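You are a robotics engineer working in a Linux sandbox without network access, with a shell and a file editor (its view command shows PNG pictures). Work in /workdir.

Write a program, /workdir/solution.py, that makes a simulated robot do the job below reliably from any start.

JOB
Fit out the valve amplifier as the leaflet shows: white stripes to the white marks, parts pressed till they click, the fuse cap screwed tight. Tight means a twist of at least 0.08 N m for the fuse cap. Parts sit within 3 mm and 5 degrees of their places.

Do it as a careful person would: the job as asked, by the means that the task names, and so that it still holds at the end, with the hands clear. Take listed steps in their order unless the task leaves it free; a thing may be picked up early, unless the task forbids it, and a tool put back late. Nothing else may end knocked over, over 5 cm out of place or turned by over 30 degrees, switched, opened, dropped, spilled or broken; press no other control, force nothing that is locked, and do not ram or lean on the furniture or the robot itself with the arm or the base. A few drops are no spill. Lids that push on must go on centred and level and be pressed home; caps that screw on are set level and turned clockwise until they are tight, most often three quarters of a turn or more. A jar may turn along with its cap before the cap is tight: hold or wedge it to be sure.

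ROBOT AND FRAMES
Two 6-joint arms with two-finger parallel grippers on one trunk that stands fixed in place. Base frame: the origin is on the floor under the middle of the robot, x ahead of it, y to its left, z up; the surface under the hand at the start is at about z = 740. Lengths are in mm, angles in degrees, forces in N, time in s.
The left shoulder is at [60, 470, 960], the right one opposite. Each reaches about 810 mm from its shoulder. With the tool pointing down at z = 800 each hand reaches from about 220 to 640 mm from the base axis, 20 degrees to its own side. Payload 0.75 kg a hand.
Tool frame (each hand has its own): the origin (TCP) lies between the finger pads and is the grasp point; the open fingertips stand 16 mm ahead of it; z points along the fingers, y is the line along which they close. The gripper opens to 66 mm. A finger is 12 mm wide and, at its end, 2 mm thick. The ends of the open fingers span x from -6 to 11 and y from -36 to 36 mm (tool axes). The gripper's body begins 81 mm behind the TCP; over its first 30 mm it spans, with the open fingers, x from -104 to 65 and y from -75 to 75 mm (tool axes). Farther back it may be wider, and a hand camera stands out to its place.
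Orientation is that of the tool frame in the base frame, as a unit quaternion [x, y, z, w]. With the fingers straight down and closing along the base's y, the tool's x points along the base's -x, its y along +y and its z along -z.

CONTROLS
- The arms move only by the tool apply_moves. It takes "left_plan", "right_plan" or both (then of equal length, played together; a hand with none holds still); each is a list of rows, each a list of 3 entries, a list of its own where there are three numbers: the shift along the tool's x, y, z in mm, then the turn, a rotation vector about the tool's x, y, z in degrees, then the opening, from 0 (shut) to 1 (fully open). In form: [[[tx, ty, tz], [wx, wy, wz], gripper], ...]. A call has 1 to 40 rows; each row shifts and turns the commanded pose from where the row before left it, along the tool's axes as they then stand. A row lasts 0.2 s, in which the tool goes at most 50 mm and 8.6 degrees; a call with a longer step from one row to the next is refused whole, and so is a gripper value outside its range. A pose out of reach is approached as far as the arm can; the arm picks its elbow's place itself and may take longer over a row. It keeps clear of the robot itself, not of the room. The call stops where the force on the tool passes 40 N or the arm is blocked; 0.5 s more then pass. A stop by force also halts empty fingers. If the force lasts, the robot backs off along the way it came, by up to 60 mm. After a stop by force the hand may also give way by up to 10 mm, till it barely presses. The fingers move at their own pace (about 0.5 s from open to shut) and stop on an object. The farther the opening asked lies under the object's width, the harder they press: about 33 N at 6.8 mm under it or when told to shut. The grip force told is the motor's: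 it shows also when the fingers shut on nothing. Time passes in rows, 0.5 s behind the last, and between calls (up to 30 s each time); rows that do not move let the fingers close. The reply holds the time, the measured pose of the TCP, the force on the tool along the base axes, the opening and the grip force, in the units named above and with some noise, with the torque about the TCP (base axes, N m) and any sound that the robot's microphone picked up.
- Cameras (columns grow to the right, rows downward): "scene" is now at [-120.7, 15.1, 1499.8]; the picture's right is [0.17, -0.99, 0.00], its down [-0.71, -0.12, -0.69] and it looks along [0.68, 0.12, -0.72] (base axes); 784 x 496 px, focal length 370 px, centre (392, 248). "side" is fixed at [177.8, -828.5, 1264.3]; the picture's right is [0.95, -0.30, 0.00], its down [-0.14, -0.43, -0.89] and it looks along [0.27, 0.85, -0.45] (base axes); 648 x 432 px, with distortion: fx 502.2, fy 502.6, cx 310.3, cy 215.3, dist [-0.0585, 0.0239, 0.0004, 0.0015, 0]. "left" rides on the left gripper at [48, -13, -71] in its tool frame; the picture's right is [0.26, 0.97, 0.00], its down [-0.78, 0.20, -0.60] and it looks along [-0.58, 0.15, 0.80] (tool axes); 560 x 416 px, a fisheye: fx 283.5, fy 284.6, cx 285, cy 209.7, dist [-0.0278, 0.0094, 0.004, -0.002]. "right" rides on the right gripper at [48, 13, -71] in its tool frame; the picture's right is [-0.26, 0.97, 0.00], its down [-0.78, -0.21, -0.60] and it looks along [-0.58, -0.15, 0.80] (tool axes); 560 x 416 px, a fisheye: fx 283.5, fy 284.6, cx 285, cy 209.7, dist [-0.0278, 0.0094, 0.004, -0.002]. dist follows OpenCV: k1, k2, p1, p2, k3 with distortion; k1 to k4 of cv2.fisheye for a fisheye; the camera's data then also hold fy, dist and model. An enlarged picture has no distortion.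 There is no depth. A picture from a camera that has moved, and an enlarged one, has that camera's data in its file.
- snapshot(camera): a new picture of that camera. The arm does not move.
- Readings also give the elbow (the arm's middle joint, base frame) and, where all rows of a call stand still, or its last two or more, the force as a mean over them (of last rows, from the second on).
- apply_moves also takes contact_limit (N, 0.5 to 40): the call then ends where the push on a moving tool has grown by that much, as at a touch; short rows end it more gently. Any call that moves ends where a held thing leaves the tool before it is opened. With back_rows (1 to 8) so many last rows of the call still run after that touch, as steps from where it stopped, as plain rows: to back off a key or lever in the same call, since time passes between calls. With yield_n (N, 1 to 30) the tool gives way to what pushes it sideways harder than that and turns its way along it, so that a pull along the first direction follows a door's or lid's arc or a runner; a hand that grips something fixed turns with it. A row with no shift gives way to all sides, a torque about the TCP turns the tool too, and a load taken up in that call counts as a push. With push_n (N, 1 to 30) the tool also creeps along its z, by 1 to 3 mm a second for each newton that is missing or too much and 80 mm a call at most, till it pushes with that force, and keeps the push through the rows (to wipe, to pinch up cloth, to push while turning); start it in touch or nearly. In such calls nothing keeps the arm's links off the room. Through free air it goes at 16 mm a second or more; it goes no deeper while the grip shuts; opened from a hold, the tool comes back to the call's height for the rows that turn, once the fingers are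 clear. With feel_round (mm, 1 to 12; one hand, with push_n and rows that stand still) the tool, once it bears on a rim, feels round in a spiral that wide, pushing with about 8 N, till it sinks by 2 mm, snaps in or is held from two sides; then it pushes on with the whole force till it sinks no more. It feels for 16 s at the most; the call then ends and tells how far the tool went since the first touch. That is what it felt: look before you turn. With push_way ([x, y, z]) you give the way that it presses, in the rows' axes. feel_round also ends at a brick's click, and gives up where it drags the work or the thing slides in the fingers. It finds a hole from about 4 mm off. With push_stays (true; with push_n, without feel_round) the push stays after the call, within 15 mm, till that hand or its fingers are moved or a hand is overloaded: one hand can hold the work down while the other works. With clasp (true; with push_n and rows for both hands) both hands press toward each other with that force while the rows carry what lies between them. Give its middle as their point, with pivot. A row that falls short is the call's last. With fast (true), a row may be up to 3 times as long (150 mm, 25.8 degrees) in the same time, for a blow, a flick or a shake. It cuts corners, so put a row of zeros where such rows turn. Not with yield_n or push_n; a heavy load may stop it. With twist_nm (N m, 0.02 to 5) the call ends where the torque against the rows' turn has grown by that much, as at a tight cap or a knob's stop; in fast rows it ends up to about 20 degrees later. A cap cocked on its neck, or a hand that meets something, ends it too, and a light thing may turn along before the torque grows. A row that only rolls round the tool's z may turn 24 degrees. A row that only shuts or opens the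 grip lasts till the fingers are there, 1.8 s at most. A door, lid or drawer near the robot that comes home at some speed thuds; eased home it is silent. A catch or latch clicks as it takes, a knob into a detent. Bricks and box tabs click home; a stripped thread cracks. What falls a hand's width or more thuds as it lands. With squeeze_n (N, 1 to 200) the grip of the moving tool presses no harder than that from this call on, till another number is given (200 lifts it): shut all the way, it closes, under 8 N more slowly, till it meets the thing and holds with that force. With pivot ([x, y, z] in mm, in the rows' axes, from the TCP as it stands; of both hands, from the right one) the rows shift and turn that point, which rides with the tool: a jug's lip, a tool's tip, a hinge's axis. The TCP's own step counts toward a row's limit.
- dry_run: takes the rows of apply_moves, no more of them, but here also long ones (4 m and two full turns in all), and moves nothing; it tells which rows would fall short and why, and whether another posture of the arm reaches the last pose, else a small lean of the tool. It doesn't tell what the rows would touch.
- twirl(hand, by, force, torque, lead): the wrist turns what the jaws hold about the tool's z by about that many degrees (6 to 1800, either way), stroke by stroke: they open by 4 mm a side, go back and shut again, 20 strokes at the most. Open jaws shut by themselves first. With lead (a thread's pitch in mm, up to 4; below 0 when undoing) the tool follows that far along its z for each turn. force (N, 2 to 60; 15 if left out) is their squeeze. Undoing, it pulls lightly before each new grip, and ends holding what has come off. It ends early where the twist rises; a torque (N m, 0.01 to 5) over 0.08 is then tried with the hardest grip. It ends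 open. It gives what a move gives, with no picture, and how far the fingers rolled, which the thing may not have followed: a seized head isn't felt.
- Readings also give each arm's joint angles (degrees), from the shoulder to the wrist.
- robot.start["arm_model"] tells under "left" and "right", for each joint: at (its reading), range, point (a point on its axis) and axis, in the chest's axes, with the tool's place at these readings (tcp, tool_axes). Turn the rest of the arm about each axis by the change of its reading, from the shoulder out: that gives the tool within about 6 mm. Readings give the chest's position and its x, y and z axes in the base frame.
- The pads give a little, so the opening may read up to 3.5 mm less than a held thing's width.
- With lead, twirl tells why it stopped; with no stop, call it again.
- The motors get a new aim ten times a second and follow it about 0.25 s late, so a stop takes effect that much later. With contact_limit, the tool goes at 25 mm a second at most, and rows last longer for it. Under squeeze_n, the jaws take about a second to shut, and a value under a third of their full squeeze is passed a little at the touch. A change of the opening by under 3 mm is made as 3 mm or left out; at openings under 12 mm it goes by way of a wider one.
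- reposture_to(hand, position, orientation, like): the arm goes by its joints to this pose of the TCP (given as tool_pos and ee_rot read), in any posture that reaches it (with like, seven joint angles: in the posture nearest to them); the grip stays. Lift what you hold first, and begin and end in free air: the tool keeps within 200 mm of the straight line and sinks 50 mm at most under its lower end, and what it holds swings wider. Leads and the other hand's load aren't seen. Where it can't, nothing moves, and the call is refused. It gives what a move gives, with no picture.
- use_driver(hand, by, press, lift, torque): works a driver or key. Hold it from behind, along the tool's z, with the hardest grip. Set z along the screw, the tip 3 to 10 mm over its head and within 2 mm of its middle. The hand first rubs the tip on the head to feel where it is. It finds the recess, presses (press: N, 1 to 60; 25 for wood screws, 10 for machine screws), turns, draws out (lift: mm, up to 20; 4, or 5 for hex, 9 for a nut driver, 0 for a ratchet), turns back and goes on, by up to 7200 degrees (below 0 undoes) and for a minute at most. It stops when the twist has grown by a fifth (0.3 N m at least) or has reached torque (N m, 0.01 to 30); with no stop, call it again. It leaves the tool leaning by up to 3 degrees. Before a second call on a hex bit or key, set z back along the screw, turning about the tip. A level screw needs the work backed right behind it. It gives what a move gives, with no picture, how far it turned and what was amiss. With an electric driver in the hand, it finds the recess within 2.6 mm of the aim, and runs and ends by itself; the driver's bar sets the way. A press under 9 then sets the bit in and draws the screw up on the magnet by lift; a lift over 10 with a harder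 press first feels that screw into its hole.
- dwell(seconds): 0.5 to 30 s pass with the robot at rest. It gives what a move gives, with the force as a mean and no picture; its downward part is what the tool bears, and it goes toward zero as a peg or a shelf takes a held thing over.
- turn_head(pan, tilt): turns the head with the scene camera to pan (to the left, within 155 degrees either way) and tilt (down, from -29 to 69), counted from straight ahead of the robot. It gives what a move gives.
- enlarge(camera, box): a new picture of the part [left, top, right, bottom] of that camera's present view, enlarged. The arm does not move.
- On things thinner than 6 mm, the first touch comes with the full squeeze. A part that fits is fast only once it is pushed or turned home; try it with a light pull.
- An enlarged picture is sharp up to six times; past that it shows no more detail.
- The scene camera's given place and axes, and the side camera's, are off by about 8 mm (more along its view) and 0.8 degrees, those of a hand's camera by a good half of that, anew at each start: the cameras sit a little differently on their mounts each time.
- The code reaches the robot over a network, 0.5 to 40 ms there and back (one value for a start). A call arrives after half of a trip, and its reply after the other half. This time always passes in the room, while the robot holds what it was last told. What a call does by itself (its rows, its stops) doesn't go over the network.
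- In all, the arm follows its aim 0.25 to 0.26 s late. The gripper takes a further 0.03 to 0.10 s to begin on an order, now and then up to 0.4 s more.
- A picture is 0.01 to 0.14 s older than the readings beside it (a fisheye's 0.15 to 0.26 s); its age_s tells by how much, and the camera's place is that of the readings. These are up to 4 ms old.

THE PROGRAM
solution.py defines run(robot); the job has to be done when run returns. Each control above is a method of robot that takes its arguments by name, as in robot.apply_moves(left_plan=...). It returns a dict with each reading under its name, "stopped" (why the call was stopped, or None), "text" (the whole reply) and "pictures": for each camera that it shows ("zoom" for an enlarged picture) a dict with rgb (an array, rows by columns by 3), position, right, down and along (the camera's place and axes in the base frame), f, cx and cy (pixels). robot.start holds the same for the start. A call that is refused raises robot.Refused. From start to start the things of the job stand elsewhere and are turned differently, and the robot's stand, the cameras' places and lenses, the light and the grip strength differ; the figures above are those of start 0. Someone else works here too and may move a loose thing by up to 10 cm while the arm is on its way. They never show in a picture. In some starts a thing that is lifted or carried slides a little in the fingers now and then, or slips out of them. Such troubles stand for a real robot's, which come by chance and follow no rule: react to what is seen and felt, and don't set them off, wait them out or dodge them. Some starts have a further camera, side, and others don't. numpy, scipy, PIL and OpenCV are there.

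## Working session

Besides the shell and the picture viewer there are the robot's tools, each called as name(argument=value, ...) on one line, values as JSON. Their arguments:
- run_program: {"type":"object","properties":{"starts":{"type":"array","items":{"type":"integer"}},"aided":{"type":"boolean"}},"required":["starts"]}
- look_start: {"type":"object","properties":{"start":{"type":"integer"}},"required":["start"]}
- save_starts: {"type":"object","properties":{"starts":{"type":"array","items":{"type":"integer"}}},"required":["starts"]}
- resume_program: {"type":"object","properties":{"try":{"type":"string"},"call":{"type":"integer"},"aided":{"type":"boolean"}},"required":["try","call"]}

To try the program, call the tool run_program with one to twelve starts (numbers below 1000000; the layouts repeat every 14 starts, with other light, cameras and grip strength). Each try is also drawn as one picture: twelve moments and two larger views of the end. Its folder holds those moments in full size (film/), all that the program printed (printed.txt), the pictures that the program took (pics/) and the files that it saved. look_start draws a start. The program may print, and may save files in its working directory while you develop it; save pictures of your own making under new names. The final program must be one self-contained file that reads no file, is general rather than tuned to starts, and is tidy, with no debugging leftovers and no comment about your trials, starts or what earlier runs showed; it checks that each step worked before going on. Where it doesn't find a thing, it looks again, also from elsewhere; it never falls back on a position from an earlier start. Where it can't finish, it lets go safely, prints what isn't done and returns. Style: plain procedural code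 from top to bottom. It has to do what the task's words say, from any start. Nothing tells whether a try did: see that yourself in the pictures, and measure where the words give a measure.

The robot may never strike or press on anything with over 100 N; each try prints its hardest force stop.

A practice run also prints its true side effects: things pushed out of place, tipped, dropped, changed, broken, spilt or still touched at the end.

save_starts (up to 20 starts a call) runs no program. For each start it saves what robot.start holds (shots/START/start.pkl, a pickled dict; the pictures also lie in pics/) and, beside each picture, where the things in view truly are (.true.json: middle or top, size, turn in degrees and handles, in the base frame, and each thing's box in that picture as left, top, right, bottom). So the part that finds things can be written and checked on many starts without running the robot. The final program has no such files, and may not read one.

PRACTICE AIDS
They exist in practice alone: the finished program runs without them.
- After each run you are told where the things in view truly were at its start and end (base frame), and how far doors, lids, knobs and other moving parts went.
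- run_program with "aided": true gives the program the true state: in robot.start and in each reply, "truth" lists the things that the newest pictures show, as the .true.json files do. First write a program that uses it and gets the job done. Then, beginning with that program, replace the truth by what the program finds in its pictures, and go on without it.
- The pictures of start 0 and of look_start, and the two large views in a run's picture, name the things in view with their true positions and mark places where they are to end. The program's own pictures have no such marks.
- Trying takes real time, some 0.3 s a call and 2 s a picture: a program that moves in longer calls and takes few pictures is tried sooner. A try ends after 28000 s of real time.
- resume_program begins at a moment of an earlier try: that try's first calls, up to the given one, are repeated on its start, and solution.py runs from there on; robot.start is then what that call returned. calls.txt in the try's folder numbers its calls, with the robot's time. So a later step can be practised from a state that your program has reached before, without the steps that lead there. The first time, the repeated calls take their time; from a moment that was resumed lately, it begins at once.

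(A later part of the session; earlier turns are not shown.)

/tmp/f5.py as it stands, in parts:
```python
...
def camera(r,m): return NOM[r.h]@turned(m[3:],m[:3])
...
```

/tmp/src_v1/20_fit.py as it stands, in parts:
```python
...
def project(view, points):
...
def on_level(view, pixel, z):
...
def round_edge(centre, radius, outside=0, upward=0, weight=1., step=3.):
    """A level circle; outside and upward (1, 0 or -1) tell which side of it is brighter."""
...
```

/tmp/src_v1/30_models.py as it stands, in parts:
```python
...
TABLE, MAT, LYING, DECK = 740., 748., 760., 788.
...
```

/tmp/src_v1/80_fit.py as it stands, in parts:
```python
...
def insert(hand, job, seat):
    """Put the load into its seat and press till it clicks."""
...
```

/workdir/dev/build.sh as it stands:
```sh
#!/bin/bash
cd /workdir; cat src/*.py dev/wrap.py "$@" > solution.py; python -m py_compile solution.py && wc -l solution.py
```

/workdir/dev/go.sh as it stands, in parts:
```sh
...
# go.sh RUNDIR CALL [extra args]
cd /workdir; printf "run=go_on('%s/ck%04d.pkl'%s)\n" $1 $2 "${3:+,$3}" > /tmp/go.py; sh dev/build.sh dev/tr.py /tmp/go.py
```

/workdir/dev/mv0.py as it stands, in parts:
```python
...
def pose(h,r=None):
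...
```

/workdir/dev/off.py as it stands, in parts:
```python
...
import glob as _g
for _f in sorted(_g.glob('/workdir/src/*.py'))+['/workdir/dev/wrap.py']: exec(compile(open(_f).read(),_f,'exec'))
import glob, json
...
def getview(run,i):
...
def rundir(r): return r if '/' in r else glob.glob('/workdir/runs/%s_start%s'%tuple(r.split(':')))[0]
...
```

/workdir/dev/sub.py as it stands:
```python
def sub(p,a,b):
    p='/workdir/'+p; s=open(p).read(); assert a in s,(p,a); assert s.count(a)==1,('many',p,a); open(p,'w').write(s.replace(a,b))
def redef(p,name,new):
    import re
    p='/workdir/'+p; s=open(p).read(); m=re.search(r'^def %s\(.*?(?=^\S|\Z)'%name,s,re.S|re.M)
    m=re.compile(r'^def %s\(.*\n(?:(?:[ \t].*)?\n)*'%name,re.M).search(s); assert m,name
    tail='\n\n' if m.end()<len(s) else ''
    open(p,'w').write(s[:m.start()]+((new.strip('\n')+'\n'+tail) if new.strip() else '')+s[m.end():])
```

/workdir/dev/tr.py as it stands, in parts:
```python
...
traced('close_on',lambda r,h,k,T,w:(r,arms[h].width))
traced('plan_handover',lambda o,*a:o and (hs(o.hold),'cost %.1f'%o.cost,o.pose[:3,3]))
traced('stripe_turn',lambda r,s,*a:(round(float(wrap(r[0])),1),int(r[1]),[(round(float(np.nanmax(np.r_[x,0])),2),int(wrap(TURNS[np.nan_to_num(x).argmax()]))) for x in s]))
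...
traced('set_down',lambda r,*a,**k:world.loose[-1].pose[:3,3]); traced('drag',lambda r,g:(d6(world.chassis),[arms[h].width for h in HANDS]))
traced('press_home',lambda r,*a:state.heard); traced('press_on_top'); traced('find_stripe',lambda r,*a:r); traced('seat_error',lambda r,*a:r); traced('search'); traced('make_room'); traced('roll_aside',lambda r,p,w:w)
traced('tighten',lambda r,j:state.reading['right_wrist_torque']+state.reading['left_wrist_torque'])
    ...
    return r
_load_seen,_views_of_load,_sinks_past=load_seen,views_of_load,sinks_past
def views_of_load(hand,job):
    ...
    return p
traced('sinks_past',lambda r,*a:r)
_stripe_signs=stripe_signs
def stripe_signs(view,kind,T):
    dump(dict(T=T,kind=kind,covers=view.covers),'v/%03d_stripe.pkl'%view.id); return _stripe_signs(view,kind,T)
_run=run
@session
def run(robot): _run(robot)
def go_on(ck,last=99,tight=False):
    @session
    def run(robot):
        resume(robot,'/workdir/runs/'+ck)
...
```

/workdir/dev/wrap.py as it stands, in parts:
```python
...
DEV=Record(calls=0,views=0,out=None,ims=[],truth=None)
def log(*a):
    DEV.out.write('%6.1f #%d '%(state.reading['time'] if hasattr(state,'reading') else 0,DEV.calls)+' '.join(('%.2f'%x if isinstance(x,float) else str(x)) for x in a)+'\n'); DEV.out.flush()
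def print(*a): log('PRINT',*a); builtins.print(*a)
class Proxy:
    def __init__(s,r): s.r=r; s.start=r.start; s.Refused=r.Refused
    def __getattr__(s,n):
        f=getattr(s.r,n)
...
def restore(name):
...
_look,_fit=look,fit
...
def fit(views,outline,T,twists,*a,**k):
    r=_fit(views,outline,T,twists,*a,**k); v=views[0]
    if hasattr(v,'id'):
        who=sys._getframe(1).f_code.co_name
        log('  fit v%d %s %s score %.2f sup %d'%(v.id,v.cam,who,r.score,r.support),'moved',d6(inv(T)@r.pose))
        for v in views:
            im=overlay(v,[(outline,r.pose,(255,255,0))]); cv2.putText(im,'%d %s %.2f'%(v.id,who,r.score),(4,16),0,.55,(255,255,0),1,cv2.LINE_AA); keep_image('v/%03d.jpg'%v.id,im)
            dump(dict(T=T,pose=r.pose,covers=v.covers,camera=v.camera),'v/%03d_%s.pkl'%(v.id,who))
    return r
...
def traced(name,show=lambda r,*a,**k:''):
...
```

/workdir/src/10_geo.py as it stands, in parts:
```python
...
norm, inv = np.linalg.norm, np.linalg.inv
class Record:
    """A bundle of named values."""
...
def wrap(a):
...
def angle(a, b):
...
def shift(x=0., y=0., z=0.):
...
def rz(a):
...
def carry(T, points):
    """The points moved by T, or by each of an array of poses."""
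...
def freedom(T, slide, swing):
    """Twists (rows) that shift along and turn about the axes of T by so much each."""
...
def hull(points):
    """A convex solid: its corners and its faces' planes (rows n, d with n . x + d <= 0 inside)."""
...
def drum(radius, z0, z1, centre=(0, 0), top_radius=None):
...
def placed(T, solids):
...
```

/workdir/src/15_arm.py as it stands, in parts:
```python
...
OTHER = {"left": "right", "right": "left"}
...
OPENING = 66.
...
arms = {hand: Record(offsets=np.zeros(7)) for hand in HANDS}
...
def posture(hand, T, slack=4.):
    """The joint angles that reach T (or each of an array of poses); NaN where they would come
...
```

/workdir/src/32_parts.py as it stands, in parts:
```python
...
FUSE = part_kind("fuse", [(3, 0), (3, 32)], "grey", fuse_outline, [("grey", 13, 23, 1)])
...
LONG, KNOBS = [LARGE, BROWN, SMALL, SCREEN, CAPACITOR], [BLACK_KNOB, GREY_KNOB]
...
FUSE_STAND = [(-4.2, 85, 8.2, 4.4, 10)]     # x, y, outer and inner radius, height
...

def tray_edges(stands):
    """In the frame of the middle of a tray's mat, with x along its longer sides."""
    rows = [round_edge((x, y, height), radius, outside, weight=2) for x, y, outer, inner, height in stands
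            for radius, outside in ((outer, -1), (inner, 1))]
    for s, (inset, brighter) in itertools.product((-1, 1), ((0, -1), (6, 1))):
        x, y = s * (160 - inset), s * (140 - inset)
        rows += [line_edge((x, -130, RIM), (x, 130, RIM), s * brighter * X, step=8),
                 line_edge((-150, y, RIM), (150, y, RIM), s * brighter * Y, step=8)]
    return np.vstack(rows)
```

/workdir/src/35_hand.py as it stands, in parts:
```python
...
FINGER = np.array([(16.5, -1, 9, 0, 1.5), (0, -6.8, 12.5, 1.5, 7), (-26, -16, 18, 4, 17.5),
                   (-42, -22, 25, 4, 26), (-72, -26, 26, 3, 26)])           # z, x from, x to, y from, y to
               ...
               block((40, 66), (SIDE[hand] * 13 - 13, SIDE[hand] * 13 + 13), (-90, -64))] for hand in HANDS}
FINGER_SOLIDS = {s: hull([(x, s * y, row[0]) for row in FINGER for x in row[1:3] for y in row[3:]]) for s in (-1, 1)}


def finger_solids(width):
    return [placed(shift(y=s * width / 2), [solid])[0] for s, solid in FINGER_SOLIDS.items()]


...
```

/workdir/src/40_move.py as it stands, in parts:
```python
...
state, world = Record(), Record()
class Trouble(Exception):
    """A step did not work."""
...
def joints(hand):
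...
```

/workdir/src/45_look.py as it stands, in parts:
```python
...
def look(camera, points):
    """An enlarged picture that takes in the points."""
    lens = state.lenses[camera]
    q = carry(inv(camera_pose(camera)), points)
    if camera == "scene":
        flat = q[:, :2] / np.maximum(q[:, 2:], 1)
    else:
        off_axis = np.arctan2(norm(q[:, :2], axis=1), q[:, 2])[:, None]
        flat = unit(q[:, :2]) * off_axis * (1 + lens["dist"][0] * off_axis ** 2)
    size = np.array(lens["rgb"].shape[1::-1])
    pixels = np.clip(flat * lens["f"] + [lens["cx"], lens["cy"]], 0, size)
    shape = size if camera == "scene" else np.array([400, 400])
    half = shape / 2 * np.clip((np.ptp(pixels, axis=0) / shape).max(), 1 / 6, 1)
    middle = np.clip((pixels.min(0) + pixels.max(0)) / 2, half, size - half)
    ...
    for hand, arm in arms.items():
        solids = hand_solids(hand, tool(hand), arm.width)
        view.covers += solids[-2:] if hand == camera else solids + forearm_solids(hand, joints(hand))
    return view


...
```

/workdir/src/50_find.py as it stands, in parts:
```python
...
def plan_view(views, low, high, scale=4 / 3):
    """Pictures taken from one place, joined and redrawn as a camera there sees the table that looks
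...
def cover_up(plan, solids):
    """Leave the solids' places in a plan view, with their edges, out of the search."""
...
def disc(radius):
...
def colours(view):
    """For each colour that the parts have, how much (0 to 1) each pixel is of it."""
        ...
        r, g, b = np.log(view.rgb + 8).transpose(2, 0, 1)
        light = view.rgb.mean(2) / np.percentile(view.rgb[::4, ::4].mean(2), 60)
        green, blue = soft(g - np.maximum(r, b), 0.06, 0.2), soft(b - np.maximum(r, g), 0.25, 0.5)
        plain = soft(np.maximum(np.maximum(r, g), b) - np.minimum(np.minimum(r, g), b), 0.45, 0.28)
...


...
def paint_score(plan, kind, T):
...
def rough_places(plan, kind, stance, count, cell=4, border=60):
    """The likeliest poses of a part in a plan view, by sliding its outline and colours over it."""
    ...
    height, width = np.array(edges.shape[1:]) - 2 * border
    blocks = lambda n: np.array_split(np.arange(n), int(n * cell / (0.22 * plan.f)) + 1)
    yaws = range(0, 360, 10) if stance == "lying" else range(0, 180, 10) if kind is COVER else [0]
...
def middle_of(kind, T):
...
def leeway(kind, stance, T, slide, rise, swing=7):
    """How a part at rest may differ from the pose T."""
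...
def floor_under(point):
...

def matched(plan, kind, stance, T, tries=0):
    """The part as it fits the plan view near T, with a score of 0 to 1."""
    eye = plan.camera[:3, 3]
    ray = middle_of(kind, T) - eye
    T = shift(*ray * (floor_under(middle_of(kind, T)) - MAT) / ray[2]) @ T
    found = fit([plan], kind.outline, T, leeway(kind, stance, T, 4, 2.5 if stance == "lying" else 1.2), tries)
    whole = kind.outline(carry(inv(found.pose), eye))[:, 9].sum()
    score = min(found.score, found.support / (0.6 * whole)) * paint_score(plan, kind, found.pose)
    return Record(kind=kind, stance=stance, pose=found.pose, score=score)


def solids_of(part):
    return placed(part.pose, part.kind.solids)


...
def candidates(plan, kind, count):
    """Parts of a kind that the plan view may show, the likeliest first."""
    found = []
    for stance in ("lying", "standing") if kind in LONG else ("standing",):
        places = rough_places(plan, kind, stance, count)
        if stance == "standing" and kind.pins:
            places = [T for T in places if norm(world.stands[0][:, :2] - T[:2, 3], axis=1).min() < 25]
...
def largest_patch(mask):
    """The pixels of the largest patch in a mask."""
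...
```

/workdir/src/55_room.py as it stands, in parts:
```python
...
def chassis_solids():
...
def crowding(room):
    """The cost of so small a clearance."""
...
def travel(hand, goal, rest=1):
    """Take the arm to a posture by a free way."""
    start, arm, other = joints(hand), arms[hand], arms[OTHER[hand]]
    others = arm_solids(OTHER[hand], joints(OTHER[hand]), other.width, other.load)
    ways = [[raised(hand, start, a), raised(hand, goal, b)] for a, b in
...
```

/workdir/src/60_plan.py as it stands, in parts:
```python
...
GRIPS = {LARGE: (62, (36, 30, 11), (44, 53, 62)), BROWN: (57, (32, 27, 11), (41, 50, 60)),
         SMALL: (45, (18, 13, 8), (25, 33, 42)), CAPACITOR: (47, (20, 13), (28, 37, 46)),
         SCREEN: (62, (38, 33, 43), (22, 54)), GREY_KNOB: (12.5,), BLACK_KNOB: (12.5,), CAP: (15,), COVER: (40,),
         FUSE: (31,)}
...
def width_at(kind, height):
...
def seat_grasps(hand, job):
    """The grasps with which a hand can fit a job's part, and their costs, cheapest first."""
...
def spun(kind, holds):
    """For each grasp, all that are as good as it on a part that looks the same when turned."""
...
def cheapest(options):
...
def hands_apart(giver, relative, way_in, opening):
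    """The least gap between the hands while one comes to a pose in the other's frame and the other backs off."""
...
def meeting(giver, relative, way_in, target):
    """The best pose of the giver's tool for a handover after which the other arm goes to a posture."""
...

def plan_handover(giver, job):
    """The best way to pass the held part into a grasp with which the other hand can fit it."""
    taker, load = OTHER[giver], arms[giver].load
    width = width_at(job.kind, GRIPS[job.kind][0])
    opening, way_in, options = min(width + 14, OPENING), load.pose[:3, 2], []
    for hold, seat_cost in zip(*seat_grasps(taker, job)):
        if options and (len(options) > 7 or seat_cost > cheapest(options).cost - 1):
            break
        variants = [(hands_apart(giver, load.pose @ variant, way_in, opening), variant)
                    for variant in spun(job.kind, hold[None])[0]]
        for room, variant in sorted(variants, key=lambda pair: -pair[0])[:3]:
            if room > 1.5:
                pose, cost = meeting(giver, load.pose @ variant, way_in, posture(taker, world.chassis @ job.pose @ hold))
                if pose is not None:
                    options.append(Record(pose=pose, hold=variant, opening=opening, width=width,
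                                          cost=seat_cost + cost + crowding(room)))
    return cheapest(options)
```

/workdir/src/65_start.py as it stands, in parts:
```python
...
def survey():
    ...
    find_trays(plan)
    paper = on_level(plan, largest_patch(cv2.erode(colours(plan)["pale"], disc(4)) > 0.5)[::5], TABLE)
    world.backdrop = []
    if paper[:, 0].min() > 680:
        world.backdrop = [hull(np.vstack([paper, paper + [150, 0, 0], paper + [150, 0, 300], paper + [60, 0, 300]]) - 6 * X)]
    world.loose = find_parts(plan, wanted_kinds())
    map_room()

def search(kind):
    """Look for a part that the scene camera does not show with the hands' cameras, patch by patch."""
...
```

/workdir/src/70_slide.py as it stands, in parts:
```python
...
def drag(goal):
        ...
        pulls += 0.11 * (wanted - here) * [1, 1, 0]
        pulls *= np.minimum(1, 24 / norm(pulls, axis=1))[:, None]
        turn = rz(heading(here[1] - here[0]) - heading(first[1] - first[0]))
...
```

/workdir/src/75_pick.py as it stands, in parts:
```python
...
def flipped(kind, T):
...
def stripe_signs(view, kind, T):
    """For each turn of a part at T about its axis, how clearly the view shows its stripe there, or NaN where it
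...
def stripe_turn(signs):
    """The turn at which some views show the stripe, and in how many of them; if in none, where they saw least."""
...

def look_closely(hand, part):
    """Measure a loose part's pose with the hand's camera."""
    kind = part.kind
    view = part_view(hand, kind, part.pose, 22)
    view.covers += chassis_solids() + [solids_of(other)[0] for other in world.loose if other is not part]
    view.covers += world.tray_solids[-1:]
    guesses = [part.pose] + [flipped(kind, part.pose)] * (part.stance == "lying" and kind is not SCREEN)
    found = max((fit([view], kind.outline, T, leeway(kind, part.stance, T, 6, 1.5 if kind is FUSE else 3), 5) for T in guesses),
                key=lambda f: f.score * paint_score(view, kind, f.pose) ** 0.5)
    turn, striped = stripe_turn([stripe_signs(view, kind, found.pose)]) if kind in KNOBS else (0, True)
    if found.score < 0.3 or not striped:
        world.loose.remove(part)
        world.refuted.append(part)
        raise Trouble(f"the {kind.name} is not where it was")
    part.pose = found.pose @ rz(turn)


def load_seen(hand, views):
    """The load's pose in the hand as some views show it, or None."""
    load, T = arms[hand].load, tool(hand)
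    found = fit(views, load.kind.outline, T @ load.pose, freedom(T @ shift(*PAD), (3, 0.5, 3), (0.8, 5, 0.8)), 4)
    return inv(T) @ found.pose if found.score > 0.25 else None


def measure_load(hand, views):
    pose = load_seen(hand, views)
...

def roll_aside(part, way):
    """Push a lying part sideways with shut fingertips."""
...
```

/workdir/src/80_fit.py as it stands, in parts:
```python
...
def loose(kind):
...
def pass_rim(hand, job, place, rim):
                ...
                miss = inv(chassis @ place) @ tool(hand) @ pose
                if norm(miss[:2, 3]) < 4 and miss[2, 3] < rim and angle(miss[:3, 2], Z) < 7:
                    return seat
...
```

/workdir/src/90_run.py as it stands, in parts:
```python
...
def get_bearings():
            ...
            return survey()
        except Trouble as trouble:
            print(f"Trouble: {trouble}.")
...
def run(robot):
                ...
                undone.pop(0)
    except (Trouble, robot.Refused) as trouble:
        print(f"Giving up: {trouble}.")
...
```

```bash
cd /workdir; cat > /tmp/ed.py <<'E'
import sys; sys.path.insert(0,'/workdir/dev')
from sub import *
sub('src/35_hand.py','''FINGER_SOLIDS = {s: hull([(x, s * y, row[0]) for row in FINGER for x in row[1:3] for y in row[3:]]) for s in (-1, 1)}
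''','''FINGER_SOLIDS = {s: [hull([(x, s * y, row[0]) for row in rows for x in row[1:3] for y in row[3:]])
                     for rows in (FINGER[:3], FINGER[2:])] for s in (-1, 1)}
''')
sub('src/35_hand.py','''    return [placed(shift(y=s * width / 2), [solid])[0] for s, solid in FINGER_SOLIDS.items()]
''','''    return [solid for s, solids in FINGER_SOLIDS.items() for solid in placed(shift(y=s * width / 2), solids)]
''')
sub('src/45_look.py','solids[-2:] if','solids[-4:] if')
sub('src/80_fit.py','angle(miss[:3, 2], Z) < 7','angle(miss[:3, 2], Z) < 12')
sub('src/32_parts.py','''def tray_edges(stands):
    """In the frame of the middle of a tray's mat, with x along its longer sides."""
    rows = [round_edge((x, y, height), radius, outside, weight=2) for x, y, outer, inner, height in stands
            for radius, outside in ((outer, -1), (inner, 1))]
''','''def stand_edges(x, y, outer, inner, height, step=3.):
    return np.vstack([round_edge((x, y, height), radius, outside, 0, 2, step) for radius, outside in ((outer, -1), (inner, 1))])


def tray_edges(stands):
    """In the frame of the middle of a tray's mat, with x along its longer sides."""
    rows = [stand_edges(*stand) for stand in stands]
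''')
redef('src/50_find.py','matched','''
def matched(plan, kind, stance, T, tries=0):
    """The part as it fits the plan view near T, with a score of 0 to 1."""
    found = fit([plan], kind.outline, T, leeway(kind, stance, T, 4, 2.5 if stance == "lying" else 1.2), tries)
    whole = kind.outline(carry(inv(found.pose), plan.camera[:3, 3]))[:, 9].sum()
    score = min(found.score, found.support / (0.6 * whole)) * paint_score(plan, kind, found.pose)
    return Record(kind=kind, stance=stance, pose=found.pose, score=score)


def on_its_floor(plan, kind, T):
    """The pose T, which is meant for a mat, moved along the line of sight to what the part rests on."""
    ray = middle_of(kind, T) - plan.camera[:3, 3]
    return shift(*ray * (floor_under(middle_of(kind, T)) - MAT) / ray[2]) @ T
''')
sub('src/50_find.py','''        places = rough_places(plan, kind, stance, count)
''','''        places = [on_its_floor(plan, kind, T) for T in rough_places(plan, kind, stance, count)]
''')
sub('src/65_start.py','''    paper = on_level(plan, largest_patch(cv2.erode(colours(plan)["pale"], disc(4)) > 0.5)[::5], TABLE)
''','''    pale = cv2.erode(cv2.morphologyEx(colours(plan)["pale"], cv2.MORPH_CLOSE, disc(2)), disc(4))
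    paper = on_level(plan, largest_patch(pale > 0.5)[::5], TABLE)
''')
sub('src/65_start.py','''- 6 * X)]
''','''- 6 * X)]
        cover_up(plan, [hull(np.vstack([paper, paper + Z]) + 15 * X)])
''')
redef('src/75_pick.py','look_closely','''
def look_closely(hand, part):
    """Measure a loose part's pose with the hand's camera, also if it is not quite where it was."""
    kind, middle = part.kind, middle_of(part.kind, part.pose)[:2]
    view = part_view(hand, kind, part.pose, 32)
    view.covers += chassis_solids() + [solids_of(other)[0] for other in world.loose if other is not part]
    if kind is FUSE and norm(middle - world.stands[1][0, :2]) < 5:
        edges, T = stand_edges(0, 0, *FUSE_STAND[0][2:], 1.5), shift(*middle, MAT)
        T = fit([view], lambda eye: edges, T, freedom(T, (6, 6, 1.5), (0, 0, 0)), 5).pose
        view.covers += placed(T, [drum(*FUSE_STAND[0][3:], 0)])
        found = fit([view], kind.outline, T, freedom(T, (0.4, 0.4, 0.3), (1, 1, 0)), 0)
    else:
        plan = plan_view([view], middle - 120, middle + 120)
        guesses = [part.pose] + [flipped(kind, part.pose)] * (part.stance == "lying")
        guesses = [matched(plan, kind, part.stance, T, 4) for T in guesses] + candidates(plan, kind, 4)
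        best = max(guesses, key=lambda guess: guess.score)
        found = fit([view], kind.outline, best.pose, leeway(kind, best.stance, best.pose, 3, 3), 3)
        part.stance, found.score = best.stance, found.score * (best.score > 0.2)
    turn, striped = stripe_turn([stripe_signs(view, kind, found.pose)]) if kind in KNOBS else (0, True)
    if found.score < 0.3 or not striped:
        world.loose.remove(part)
        world.refuted.append(part)
        raise Trouble(f"the {kind.name} is not where it was")
    part.pose = found.pose @ rz(turn)
''')
E
python /tmp/ed.py; cat > /tmp/t1.py <<'E'
exec(open('/workdir/dev/off.py').read())
import re
state.reading={'time':0}
# replay the close looks of earlier runs
def cases(run):
    d=rundir(run); L=open(d+'/out.txt').read().splitlines(); seen=[]
    for l in L:
        m=re.search(r'fit v(\d+) (left|right) <genexpr> score (\S+)',l)
        if m and int(m[1]) not in [s[0] for s in seen]: seen.append((int(m[1]),m[2],m[3]))
    return d,seen
ims=[]
for run in sys.argv[1:]:
    d,C=cases(run); cks=sorted(glob.glob(d+'/ck*.pkl'))
    for i,hand,sc in C:
        v=getview(run,i); D=v.D
        if D['by']!='part_view': continue
        restore(([c for c in cks if int(c[-8:-4])<=D['call']] or cks)[-1 if int(cks[0][-8:-4])<=D['call'] else 0])
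        world.loose=D['loose']; world.chassis=D['chassis']; world.fitted=D['fitted']; world.refuted=[]
        part=min(world.loose,key=lambda p:norm(project(v,middle_of(p.kind,p.pose))-v.size/2)); T0=part.pose.copy()
        part_view=lambda *a:v
        out=[]
        def fit(*a,**k):
            r=_fit(*a,**k); out.append(r); return r
        best=[]
        _m=matched
        def matched(*a):
            r=_m(*a); best.append(r.score); return r
        t=time.time()
        try: look_closely(hand,part); ok=''
        except Trouble: ok='REFUTED'
        matched=_m
        print(run,i,part.kind.name[:9],part.stance[0],'old',sc,'new %.2f'%out[-1].score,'plan %.2f %.2f'%(max(best[:2],default=0),max(best,default=0)),'moved',(middle_of(part.kind,part.pose)-middle_of(part.kind,T0)).round(),'%d'%angle(T0[:3,2],part.pose[:3,2]),'%.1fs'%(time.time()-t),ok)
E
export OMP_NUM_THREADS=1 OPENBLAS_NUM_THREADS=1; (python /tmp/t1.py 024:28 024:34 030:34 024:37 > /tmp/o1 2>&1 &  python /tmp/t1.py 024:31 024:38 024:30 >/tmp/o2 2>&1; wait); cat /tmp/o1 /tmp/o2 | grep -v TROUBLE | sed 's/  */ /g'
```

```text
024:28 31 transform s old 0.75 new 0.48 plan 0.35 0.35 moved [ -2. -14. -1.] 0 1.2s 
024:28 39 transform s old 0.88 new 0.88 plan 0.53 0.53 moved [ 0. -0. -2.] 0 1.4s 
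024:28 42 fuse s old 0.48 new 0.47 plan 0.00 0.00 moved [ 0. -0. -2.] 8 0.1s 
024:28 48 fuse cap s old 0.57 new 0.57 plan 0.85 0.86 moved [-1. 0. 1.] 0 0.2s 
024:28 52 capacitor l old 0.76 new 0.76 plan 0.65 0.65 moved [ 0. 0. -0.] 0 1.5s 
024:28 56 capacitor l old 0.72 new 0.71 plan 0.74 0.74 moved [ 0. -0. -0.] 1 2.0s 
024:28 60 small val l old 0.59 new 0.37 plan 0.25 0.29 moved [ 4. 38. -4.] 171 2.9s 
024:28 67 small val l old 0.56 new 0.56 plan 0.60 0.60 moved [-0. -1. -4.] 2 3.0s 
024:28 108 small val l old 0.58 new 0.58 plan 0.46 0.46 moved [ 0. 1. -0.] 2 2.1s 
024:28 127 brown-bas l old 0.25 new 0.60 plan 0.28 0.56 moved [ 7. -24. -2.] 45 2.3s 
024:28 135 brown-bas l old 0.15 new 0.00 plan 0.06 0.10 moved [0. 0. 0.] 0 2.2s REFUTED
024:34 24 grey knob s old 0.47 new 0.47 plan 0.71 0.71 moved [ 1. -1. -1.] 0 0.3s 
024:34 39 transform s old 0.95 new 0.95 plan 0.96 0.96 moved [1. 0. 1.] 0 1.7s 
024:34 40 transform s old 0.99 new 0.99 plan 0.98 0.98 moved [-0. 0. 0.] 0 2.6s 
024:34 43 fuse s old 0.42 new 0.50 plan 0.00 0.00 moved [ 3. 0. -1.] 9 0.1s 
024:34 54 fuse cap s old 0.54 new 0.54 plan 0.85 0.85 moved [-0. 1. 1.] 0 0.3s 
024:34 55 fuse cap s old 0.47 new 0.47 plan 0.82 0.83 moved [2. 1. 2.] 0 0.3s 
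024:34 59 capacitor l old 0.85 new 0.85 plan 0.84 0.84 moved [-1. 1. 2.] 0 1.5s 
024:34 63 capacitor l old 0.87 new 0.87 plan 0.91 0.91 moved [-0. 0. 1.] 6 1.5s 
024:34 67 small val l old 0.67 new 0.33 plan 0.45 0.47 moved [ 3. 12. 2.] 12 3.1s 
024:34 104 small val l old 0.65 new 0.65 plan 0.59 0.59 moved [ 0. 1. -0.] 4 3.3s 
024:34 113 small val l old 0.61 new 0.62 plan 0.70 0.70 moved [-3. -3. -2.] 6 2.8s 
024:34 123 brown-bas l old 0.64 new 0.64 plan 0.56 0.56 moved [ 0. -1. -3.] 3 2.6s 
024:34 165 brown-bas l old 0.59 new 0.69 plan 0.67 0.70 moved [ 5. 0. -6.] 25 2.0s 
024:34 174 screen l old 0.81 new 0.61 plan 0.80 0.80 moved [-3. 0. -0.] 176 3.4s 
024:34 179 screen l old 0.52 new 0.52 plan 0.50 0.50 moved [-1. -1. 0.] 1 3.6s 
024:34 184 large val l old 0.60 new 0.60 plan 0.50 0.50 moved [-4. -3. 3.] 5 6.4s 
024:34 225 large val l old 0.49 new 0.49 plan 0.50 0.50 moved [-0. 1. -1.] 1 4.1s 
024:34 232 large val l old 0.64 new 0.64 plan 0.67 0.67 moved [-1. -2. -1.] 2 7.7s 
024:34 239 black kno s old 0.57 new 0.57 plan 0.61 0.61 moved [ 2. -1. 0.] 0 0.3s 
024:34 240 black kno s old 0.56 new 0.59 plan 0.80 0.80 moved [-0. 0. -0.] 0 0.3s 
024:34 242 grey knob s old 0.43 new 0.43 plan 0.71 0.71 moved [ 2. 0. -0.] 0 0.3s 
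024:34 243 grey knob s old 0.41 new 0.45 plan 0.73 0.73 moved [ 0. -1. -0.] 0 0.3s 
024:34 245 grey knob s old 0.45 new 0.45 plan 0.82 0.82 moved [ 2. 0. -2.] 0 0.3s 
024:34 246 grey knob s old 0.57 new 0.57 plan 0.79 0.79 moved [-0. -0. 1.] 0 0.3s 
030:34 43 fuse s old 0.24 new 0.52 plan 0.00 0.00 moved [ 4. 0. -2.] 9 0.1s 
030:34 68 fuse s old 0.46 new 0.50 plan 0.00 0.00 moved [ 0. 1. -2.] 0 0.1s 
030:34 82 fuse cap s old 0.53 new 0.53 plan 0.88 0.88 moved [1. 0. 0.] 0 0.3s 
030:34 83 fuse cap s old 0.45 new 0.48 plan 0.89 0.89 moved [ 0. 1. -0.] 0 0.3s 
030:34 92 capacitor l old 0.84 new 0.84 plan 0.85 0.85 moved [-1. 1. 2.] 0 1.7s 
030:34 101 capacitor l old 0.87 new 0.87 plan 0.89 0.89 moved [-0. 1. 1.] 6 1.7s 
030:34 110 small val l old 0.72 new 0.49 plan 0.45 0.47 moved [ 6. 38. -2.] 175 3.2s 
024:37 31 transform s old 0.97 new 0.97 plan 0.76 0.76 moved [0. 0. 1.] 0 1.8s 
024:37 34 fuse s old 0.37 new 0.45 plan 0.00 0.00 moved [-1. 0. -2.] 7 0.1s 
024:37 35 fuse s old 0.40 new 0.50 plan 0.00 0.00 moved [ 3. 3. -3.] 10 0.1s 
024:31 31 transform s old 0.96 new 0.96 plan 0.97 0.97 moved [-0. -0. 2.] 0 1.7s 
024:31 32 transform s old 0.94 new 0.94 plan 0.41 0.41 moved [ 2. -3. 0.] 0 2.0s 
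024:31 35 fuse s old 0.45 new 0.50 plan 0.00 0.00 moved [-3. -3. -5.] 10 0.1s 
024:31 38 fuse cap s old 0.51 new 0.53 plan 0.83 0.83 moved [-2. -1. 4.] 0 0.2s 
024:31 42 capacitor l old 0.81 new 0.81 plan 0.82 0.82 moved [-3. 0. 3.] 1 6.2s 
024:31 46 capacitor l old 0.85 new 0.85 plan 0.91 0.91 moved [-3. -2. 2.] 3 2.1s 
024:31 50 small val l old 0.72 new 0.73 plan 0.75 0.78 moved [ 5. 1. -5.] 3 3.6s 
024:31 58 small val l old 0.64 new 0.64 plan 0.51 0.56 moved [-2. -0. -1.] 2 3.3s 
024:31 64 brown-bas l old 0.76 new 0.00 plan 0.13 0.19 moved [0. 0. 0.] 0 24.0s REFUTED
024:31 68 brown-bas l old 0.69 new 0.69 plan 0.76 0.76 moved [ 4. 0. -4.] 2 2.7s 
024:31 107 brown-bas l old 0.77 new 0.77 plan 0.68 0.68 moved [-0. 1. -2.] 0 2.1s 
024:31 117 screen l old 0.82 new 0.82 plan 0.78 0.78 moved [-1. -0. -2.] 177 2.9s 
024:31 122 screen l old 0.85 new 0.85 plan 0.72 0.72 moved [-1. -1. -1.] 1 3.0s 
024:31 127 large val l old 0.63 new 0.57 plan 0.75 0.75 moved [-5. -2. 3.] 0 4.4s 
024:31 168 large val l old 0.68 new 0.68 plan 0.52 0.52 moved [-3. 4. 3.] 8 5.6s 
024:31 175 large val l old 0.64 new 0.63 plan 0.71 0.71 moved [ 0. -1. -1.] 1 4.8s 
024:31 185 large val l old 0.59 new 0.60 plan 0.47 0.49 moved [ 1. -1. -5.] 3 5.5s 
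024:31 193 black kno s old 0.58 new 0.58 plan 0.89 0.89 moved [ 0. -1. -1.] 0 0.3s 
024:31 194 black kno s old 0.64 new 0.62 plan 0.83 0.83 moved [1. 0. 1.] 0 0.3s 
024:31 196 grey knob s old 0.52 new 0.52 plan 0.73 0.73 moved [ 1. -1. 0.] 0 0.3s 
024:31 197 grey knob s old 0.44 new 0.44 plan 0.76 0.76 moved [-0. 0. -0.] 0 0.3s 
024:31 199 grey knob s old 0.48 new 0.48 plan 0.90 0.90 moved [ 1. -1. -1.] 0 0.2s 
024:31 200 grey knob s old 0.55 new 0.55 plan 0.50 0.50 moved [ 0. 2. -3.] 0 0.3s 
024:38 31 transform s old 0.92 new 0.92 plan 0.93 0.93 moved [-3. 0. -0.] 0 1.5s 
024:38 34 fuse s old 0.41 new 0.44 plan 0.00 0.00 moved [ 2. 1. -2.] 12 0.1s 
024:38 35 fuse s old 0.50 new 0.43 plan 0.54 0.54 moved [-1. 5. -1.] 0 0.4s 
024:38 38 fuse cap s old 0.58 new 0.58 plan 0.84 0.84 moved [-2. -1. -1.] 0 0.3s 
024:38 42 capacitor l old 0.78 new 0.78 plan 0.83 0.83 moved [-3. -0. -2.] 1 2.2s 
024:38 46 capacitor l old 0.86 new 0.86 plan 0.88 0.88 moved [-8. 1. 3.] 3 1.7s 
024:38 50 small val l old 0.58 new 0.58 plan 0.62 0.62 moved [ 0. -0. -0.] 0 2.1s 
024:38 61 small val l old 0.36 new 0.50 plan 0.52 0.56 moved [-50. -11. 9.] 175 6.2s 
024:38 103 small val l old 0.69 new 0.72 plan 0.61 0.61 moved [-3. 2. -3.] 1 3.0s 
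024:38 115 small val l old 0.71 new 0.72 plan 0.63 0.63 moved [-2. 1. -3.] 0 2.8s 
024:38 155 small val l old 0.65 new 0.65 plan 0.58 0.59 moved [ 2. -0. -1.] 4 3.5s 
024:38 157 small val l old 0.63 new 0.63 plan 0.46 0.52 moved [-1. 0. -4.] 0 2.9s 
024:38 163 brown-bas l old 0.59 new 0.59 plan 0.64 0.64 moved [-8. -4. 7.] 0 2.5s 
024:38 203 brown-bas l old 0.70 new 0.70 plan 0.52 0.52 moved [-3. 2. -3.] 0 1.7s 
024:38 214 screen l old 0.65 new 0.63 plan 0.71 0.72 moved [ 1. 1. -1.] 0 3.3s 
024:38 219 screen l old 0.57 new 0.55 plan 0.60 0.60 moved [ 1. 0. -1.] 179 3.6s 
024:38 224 large val l old 0.58 new 0.58 plan 0.60 0.60 moved [-3. -3. 3.] 0 7.3s 
024:38 234 large val l old 0.52 new 0.52 plan 0.53 0.53 moved [-7. -4. 4.] 4 13.9s 
024:38 240 black kno s old 0.62 new 0.62 plan 0.59 0.59 moved [-1. -0. -0.] 0 0.3s 
024:38 241 black kno s old 0.60 new 0.57 plan 0.65 0.65 moved [ 0. 0. -0.] 0 0.3s 
024:38 243 grey knob s old 0.42 new 0.41 plan 0.71 0.71 moved [-1. 0. -2.] 0 0.3s 
024:38 244 grey knob s old 0.49 new 0.47 plan 0.69 0.69 moved [ 1. 0. -0.] 0 0.3s 
024:38 246 grey knob s old 0.48 new 0.48 plan 0.56 0.60 moved [-1. 2. -5.] 0 0.3s 
024:38 247 grey knob s old 0.47 new 0.47 plan 0.60 0.60 moved [-0. -2. 2.] 0 0.3s 
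024:30 31 transform s old 0.97 new 0.97 plan 0.95 0.95 moved [-1. 2. 1.] 0 1.8s 
024:30 34 fuse s old 0.54 new 0.46 plan 0.00 0.00 moved [ 2. 1. -2.] 10 0.1s 
024:30 37 fuse cap s old 0.62 new 0.62 plan 0.94 0.94 moved [2. 1. 2.] 0 0.3s 
024:30 41 capacitor l old 0.88 new 0.88 plan 0.76 0.76 moved [-1. 2. 2.] 0 2.1s 
024:30 45 capacitor l old 0.78 new 0.78 plan 0.81 0.81 moved [0. 1. 0.] 0 1.9s 
```

```bash
cd /workdir; cat > /tmp/ed.py <<'E'
import sys; sys.path.insert(0,'/workdir/dev')
from sub import *
sub('src/50_find.py','int(n * cell / (0.22 * plan.f)) + 1','int(n * cell / max(0.22 * plan.f, 55)) + 1')
redef('src/50_find.py','matched','''
def matched(view, kind, stance, T, tries=0, slide=4, rise=None):
    """The part as it fits a view near T, with scores of 0 to 1 for its edges alone and with its colours."""
    found = fit([view], kind.outline, T, leeway(kind, stance, T, slide, rise or 1.2 + 1.3 * (stance == "lying")), tries)
    whole = kind.outline(carry(inv(found.pose), view.camera[:3, 3]))[:, 9].sum()
    edges = min(found.score, found.support / (0.6 * whole))
    return Record(kind=kind, stance=stance, pose=found.pose, edges=edges, score=edges * paint_score(view, kind, found.pose))
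''')
redef('src/75_pick.py','look_closely','''
def fuse_in_stand(view, T):
    """The fuse as it fits the view in its stand near T, which shows better than the fuse does."""
    _, _, outer, inner, height = FUSE_STAND[0]
    edges = stand_edges(0, 0, outer, inner, height, 1.5)
    T = fit([view], lambda eye: edges, T, freedom(T, (6, 6, 1.5), (0, 0, 0)), 5).pose
    view.covers += placed(T, [drum(inner, 0, height - 2)])
    return matched(view, FUSE, "standing", T, 0, 0.4, 0.3)


def look_closely(hand, part):
    """Measure a loose part's pose with the hand's camera, also if it is not quite where it was."""
    kind, middle = part.kind, middle_of(part.kind, part.pose)[:2]
    view = part_view(hand, kind, part.pose, 30)
    view.covers += chassis_solids() + [solids_of(other)[0] for other in world.loose if other is not part]
    if kind is FUSE and norm(middle - world.stands[1][0, :2]) < 5:
        found = [fuse_in_stand(view, shift(*middle, MAT))]
    else:
        guesses = [part.pose] + [flipped(kind, part.pose)] * (part.stance == "lying")
        found = [matched(view, kind, part.stance, T, 5, 6, 3) for T in guesses]
        others = candidates(plan_view([view], middle - 120, middle + 120), kind, 4)
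        found += [matched(view, kind, other.stance, other.pose, 3, 3, 3) for other in others[:2] if other.score > 0.2]
    best = max(found, key=lambda guess: guess.edges * guess.score)
    turn, striped = stripe_turn([stripe_signs(view, kind, best.pose)]) if kind in KNOBS else (0, True)
    if best.edges < 0.3 or not striped:
        world.loose.remove(part)
        world.refuted.append(part)
        raise Trouble(f"the {kind.name} is not where it was")
    part.stance, part.pose = best.stance, best.pose @ rz(turn)
''')
s=open('/tmp/t1.py').read()
s=s.replace("r=_m(*a); best.append(r.score); return r","r=_m(*a); best.extend([r] if a[0] is v else []); return r")
s=s.replace("'new %.2f'%out[-1].score,'plan %.2f %.2f'%(max(best[:2],default=0),max(best,default=0))","' '.join('%d/%d'%(100*b.edges,100*b.score) for b in best)")
s=s.replace("if D['by']!='part_view': continue","if D['by']!='part_view' or 'fast' in os.environ and i not in (31,32,34,43,60,61,64,67,110,127,135,165,174,179,225,243): continue")
open('/tmp/t1.py','w').write(s)
E
python /tmp/ed.py; export OMP_NUM_THREADS=1 OPENBLAS_NUM_THREADS=1 fast=1; (python /tmp/t1.py 024:28 024:34 030:34 024:37 > /tmp/o1 2>&1 &  python /tmp/t1.py 024:31 024:38 024:30 >/tmp/o2 2>&1; wait); cat /tmp/o1 /tmp/o2 | grep -v TROUBLE | sed 's/  */ /g'
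```

```text
024:28 31 transform s old 0.75 74/19 48/22 74/19 moved [-0. -0. -1.] 0 1.5s 
024:28 60 small val l old 0.59 59/36 42/7 36/21 36/21 moved [-0. -0. -1.] 0 2.4s 
024:28 67 small val l old 0.56 56/52 31/7 56/52 56/52 moved [-0. -1. -4.] 2 2.5s 
024:28 127 brown-bas l old 0.25 24/17 21/2 60/45 60/45 moved [ 7. -24. -2.] 45 2.0s 
024:28 135 brown-bas l old 0.15 15/3 14/3 moved [0. 0. 0.] 0 1.7s REFUTED
024:34 43 fuse s old 0.42 38/22 moved [ 3. 0. -1.] 9 0.1s 
024:34 67 small val l old 0.67 66/42 53/19 33/24 33/24 moved [ 0. -2. -1.] 5 2.4s 
024:34 165 brown-bas l old 0.59 58/55 33/5 68/64 68/64 moved [ 5. 0. -6.] 25 2.0s 
024:34 174 screen l old 0.81 80/69 81/69 80/69 80/69 moved [-1. -1. 2.] 177 2.2s 
024:34 179 screen l old 0.52 51/51 51/51 29/20 29/21 moved [-1. -1. 0.] 1 2.2s 
024:34 225 large val l old 0.49 49/45 24/8 49/45 49/45 moved [-0. 1. -1.] 1 3.4s 
024:34 243 grey knob s old 0.41 40/27 44/29 44/29 moved [ 0. -1. -0.] 0 0.4s 
030:34 43 fuse s old 0.24 40/22 moved [ 3. 0. -2.] 9 0.1s 
030:34 110 small val l old 0.72 72/52 52/19 49/39 49/39 moved [ 0. -2. -3.] 4 2.6s 
024:37 31 transform s old 0.97 96/16 96/16 96/16 moved [0. 0. 1.] 0 1.4s 
024:37 34 fuse s old 0.37 32/24 moved [-1. 1. -2.] 7 0.1s 
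024:31 31 transform s old 0.96 95/91 95/91 95/91 moved [-0. -0. 2.] 0 1.6s 
024:31 32 transform s old 0.94 94/34 14/10 14/10 moved [ 2. -3. 0.] 0 1.5s 
024:31 64 brown-bas s old 0.76 75/48 31/11 moved [ 2. -4. -1.] 1 2.3s 
024:31 127 large val l old 0.63 62/62 25/8 57/56 57/56 moved [-4. -2. 1.] 0 3.5s 
024:38 31 transform s old 0.92 91/83 91/83 91/83 moved [-3. 0. -0.] 0 1.4s 
024:38 34 fuse s old 0.41 44/42 moved [ 1. 1. -2.] 12 0.1s 
024:38 61 small val l old 0.36 35/33 37/9 50/42 35/35 moved [-50. -11. 9.] 175 2.4s 
024:38 243 grey knob s old 0.42 42/13 41/13 41/13 moved [-1. 0. -2.] 0 0.4s 
024:30 31 transform s old 0.97 96/96 96/96 96/96 moved [-1. 2. 1.] 0 1.4s 
024:30 34 fuse s old 0.54 32/24 moved [ 2. 1. -2.] 10 0.1s 
```

```bash
cd /workdir; cat > /tmp/ed.py <<'E'
import sys; sys.path.insert(0,'/workdir/dev')
from sub import *
sub('src/50_find.py','''        light = view.rgb.mean(2) / np.percentile(view.rgb[::4, ::4].mean(2), 60)
''','''        light = view.rgb.mean(2) / (np.percentile(view.rgb[::4, ::4].mean(2), (60, 85)) * (1, 0.7)).max()
''')
sub('src/75_pick.py','if best.edges < 0.3 or not striped','if best.edges < 0.25 or best.score < 0.1 or not striped')
redef('src/60_plan.py','plan_handover','''
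def plan_handover(giver, job):
    """The best way to pass the held part into a grasp with which the other hand can fit it."""
    taker, load = OTHER[giver], arms[giver].load
    width = width_at(job.kind, GRIPS[job.kind][0])
    opening, way_in, options, tried = min(width + 14, OPENING), load.pose[:3, 2], [], []
    for hold, seat_cost in zip(*seat_grasps(taker, job)):
        if options and (len(options) > 7 or seat_cost > cheapest(options).cost - 1):
            break
        if any(np.allclose(hold, variant) for variant in tried):
            continue
        variants = spun(job.kind, hold[None])[0]
        rooms = np.array([hands_apart(giver, load.pose @ variant, way_in, opening) for variant in variants])
        tried += list(variants)
        for i in np.argsort(-rooms)[:min(3, (rooms > 1.5).sum())]:
            pose, cost = meeting(giver, load.pose @ variants[i], way_in, posture(taker, world.chassis @ job.pose @ hold))
            if pose is not None:
                options.append(Record(pose=pose, hold=variants[i], opening=opening, width=width,
                                      cost=seat_cost + cost + crowding(rooms[i])))
    return cheapest(options)
''')
sub('src/55_room.py','''    start, arm, other = joints(hand), arms[hand], arms[OTHER[hand]]
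''','''    if np.isnan(goal).any():
        raise Trouble("a place is out of reach")
    start, arm, other = joints(hand), arms[hand], arms[OTHER[hand]]
''')
sub('src/70_slide.py','np.minimum(1, 24 / norm','np.minimum(1, 20 / norm')
s=open('/workdir/src/90_run.py').read()
s=s.replace('except (Trouble, robot.Refused) as trouble','except Exception as trouble').replace('except Trouble as trouble','except Exception as trouble')
open('/workdir/src/90_run.py','w').write(s)
sub('dev/wrap.py','''def print(*a): log('PRINT',*a); builtins.print(*a)''','''def print(*a):
    e=sys.exc_info()[1]
    if e is not None and not isinstance(e,Trouble): log('EXCEPTION',traceback.format_exc()); builtins.print('EXCEPTION')
    log('PRINT',*a); builtins.print(*a)''')
sub('dev/tr.py','''traced('sinks_past',lambda r,*a:r)''','''traced('sinks_past',lambda r,*a:r)
_look_closely,_matched=look_closely,matched
def matched(view,*a):
    r=_matched(view,*a)
    if hasattr(view,'id'): DEV.found.append(r)
    return r
def look_closely(hand,part):
    DEV.found=[]; T0=part.pose
    try: return _look_closely(hand,part)
    finally: log('look_closely v%d'%DEV.views,part.kind.name,part.stance,' '.join('%d/%d'%(100*b.edges,100*b.score) for b in DEV.found),'moved',(middle_of(part.kind,part.pose)-middle_of(part.kind,T0)).round(),int(angle(T0[:3,2],part.pose[:3,2])))''')
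sub('dev/wrap.py','''        log('  fit v%d''','''        if who!='matched': log('  fit v%d''')
E
python /tmp/ed.py; sh dev/build.sh dev/tr.py
cat > dev/lg.sh <<'E'
#!/bin/bash
# lg.sh run start [grep]  : short log
cd /workdir; cat runs/$1_start$2/out.txt | sed 's/np.float64//g; s/array//g; s/ cpu 0\..//; s/  */ /g; s/\[ /[/g; s/ \]/]/g; s/^ //' | cut -c1-${W:-190}
E
cat > dev/sum.py <<'E'
# sum.py run : one summary per start
import sys,glob,re
for d in sorted(glob.glob('/workdir/runs/%s_start*'%sys.argv[1]),key=lambda d:int(d.split('start')[1])):
    L=open(d+'/out.txt').read().splitlines(); out=[]; job=''
    misses={}
    for l in L:
        m=re.search(r'#(\d+) =+ JOB (\d+) (.*)',l)
        if m: job=m[2]+m[3][:5]
        if 'sinks_past' in l: misses.setdefault(job,[]).append('+' if 'True' in l else '-')
        if 'TROUBLE' in l or 'EXCEPTION' in l or 'CRASH' in l: out.append('  %s %s'%(job,re.sub(r" in \[.*, '(\w+)', '(\w+)'\]",r' @\1.\2',l[7:].replace('TROUBLE ',''))[:130]))
        if 'press_on_top' in l or 'roll_aside' in l or 'search [' in l: out.append('  %s %s'%(job,l[7:60]))
    print(d.split('/')[-1],L[-1].strip(),'|',' '.join(k+''.join(v) for k,v in misses.items() if '-' in v or len(v)>1+(k[:1]=='0' or 'scree' in k)))
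    if out: print('\n'.join(out[:14]))
E
```

```text
2616 solution.py
```

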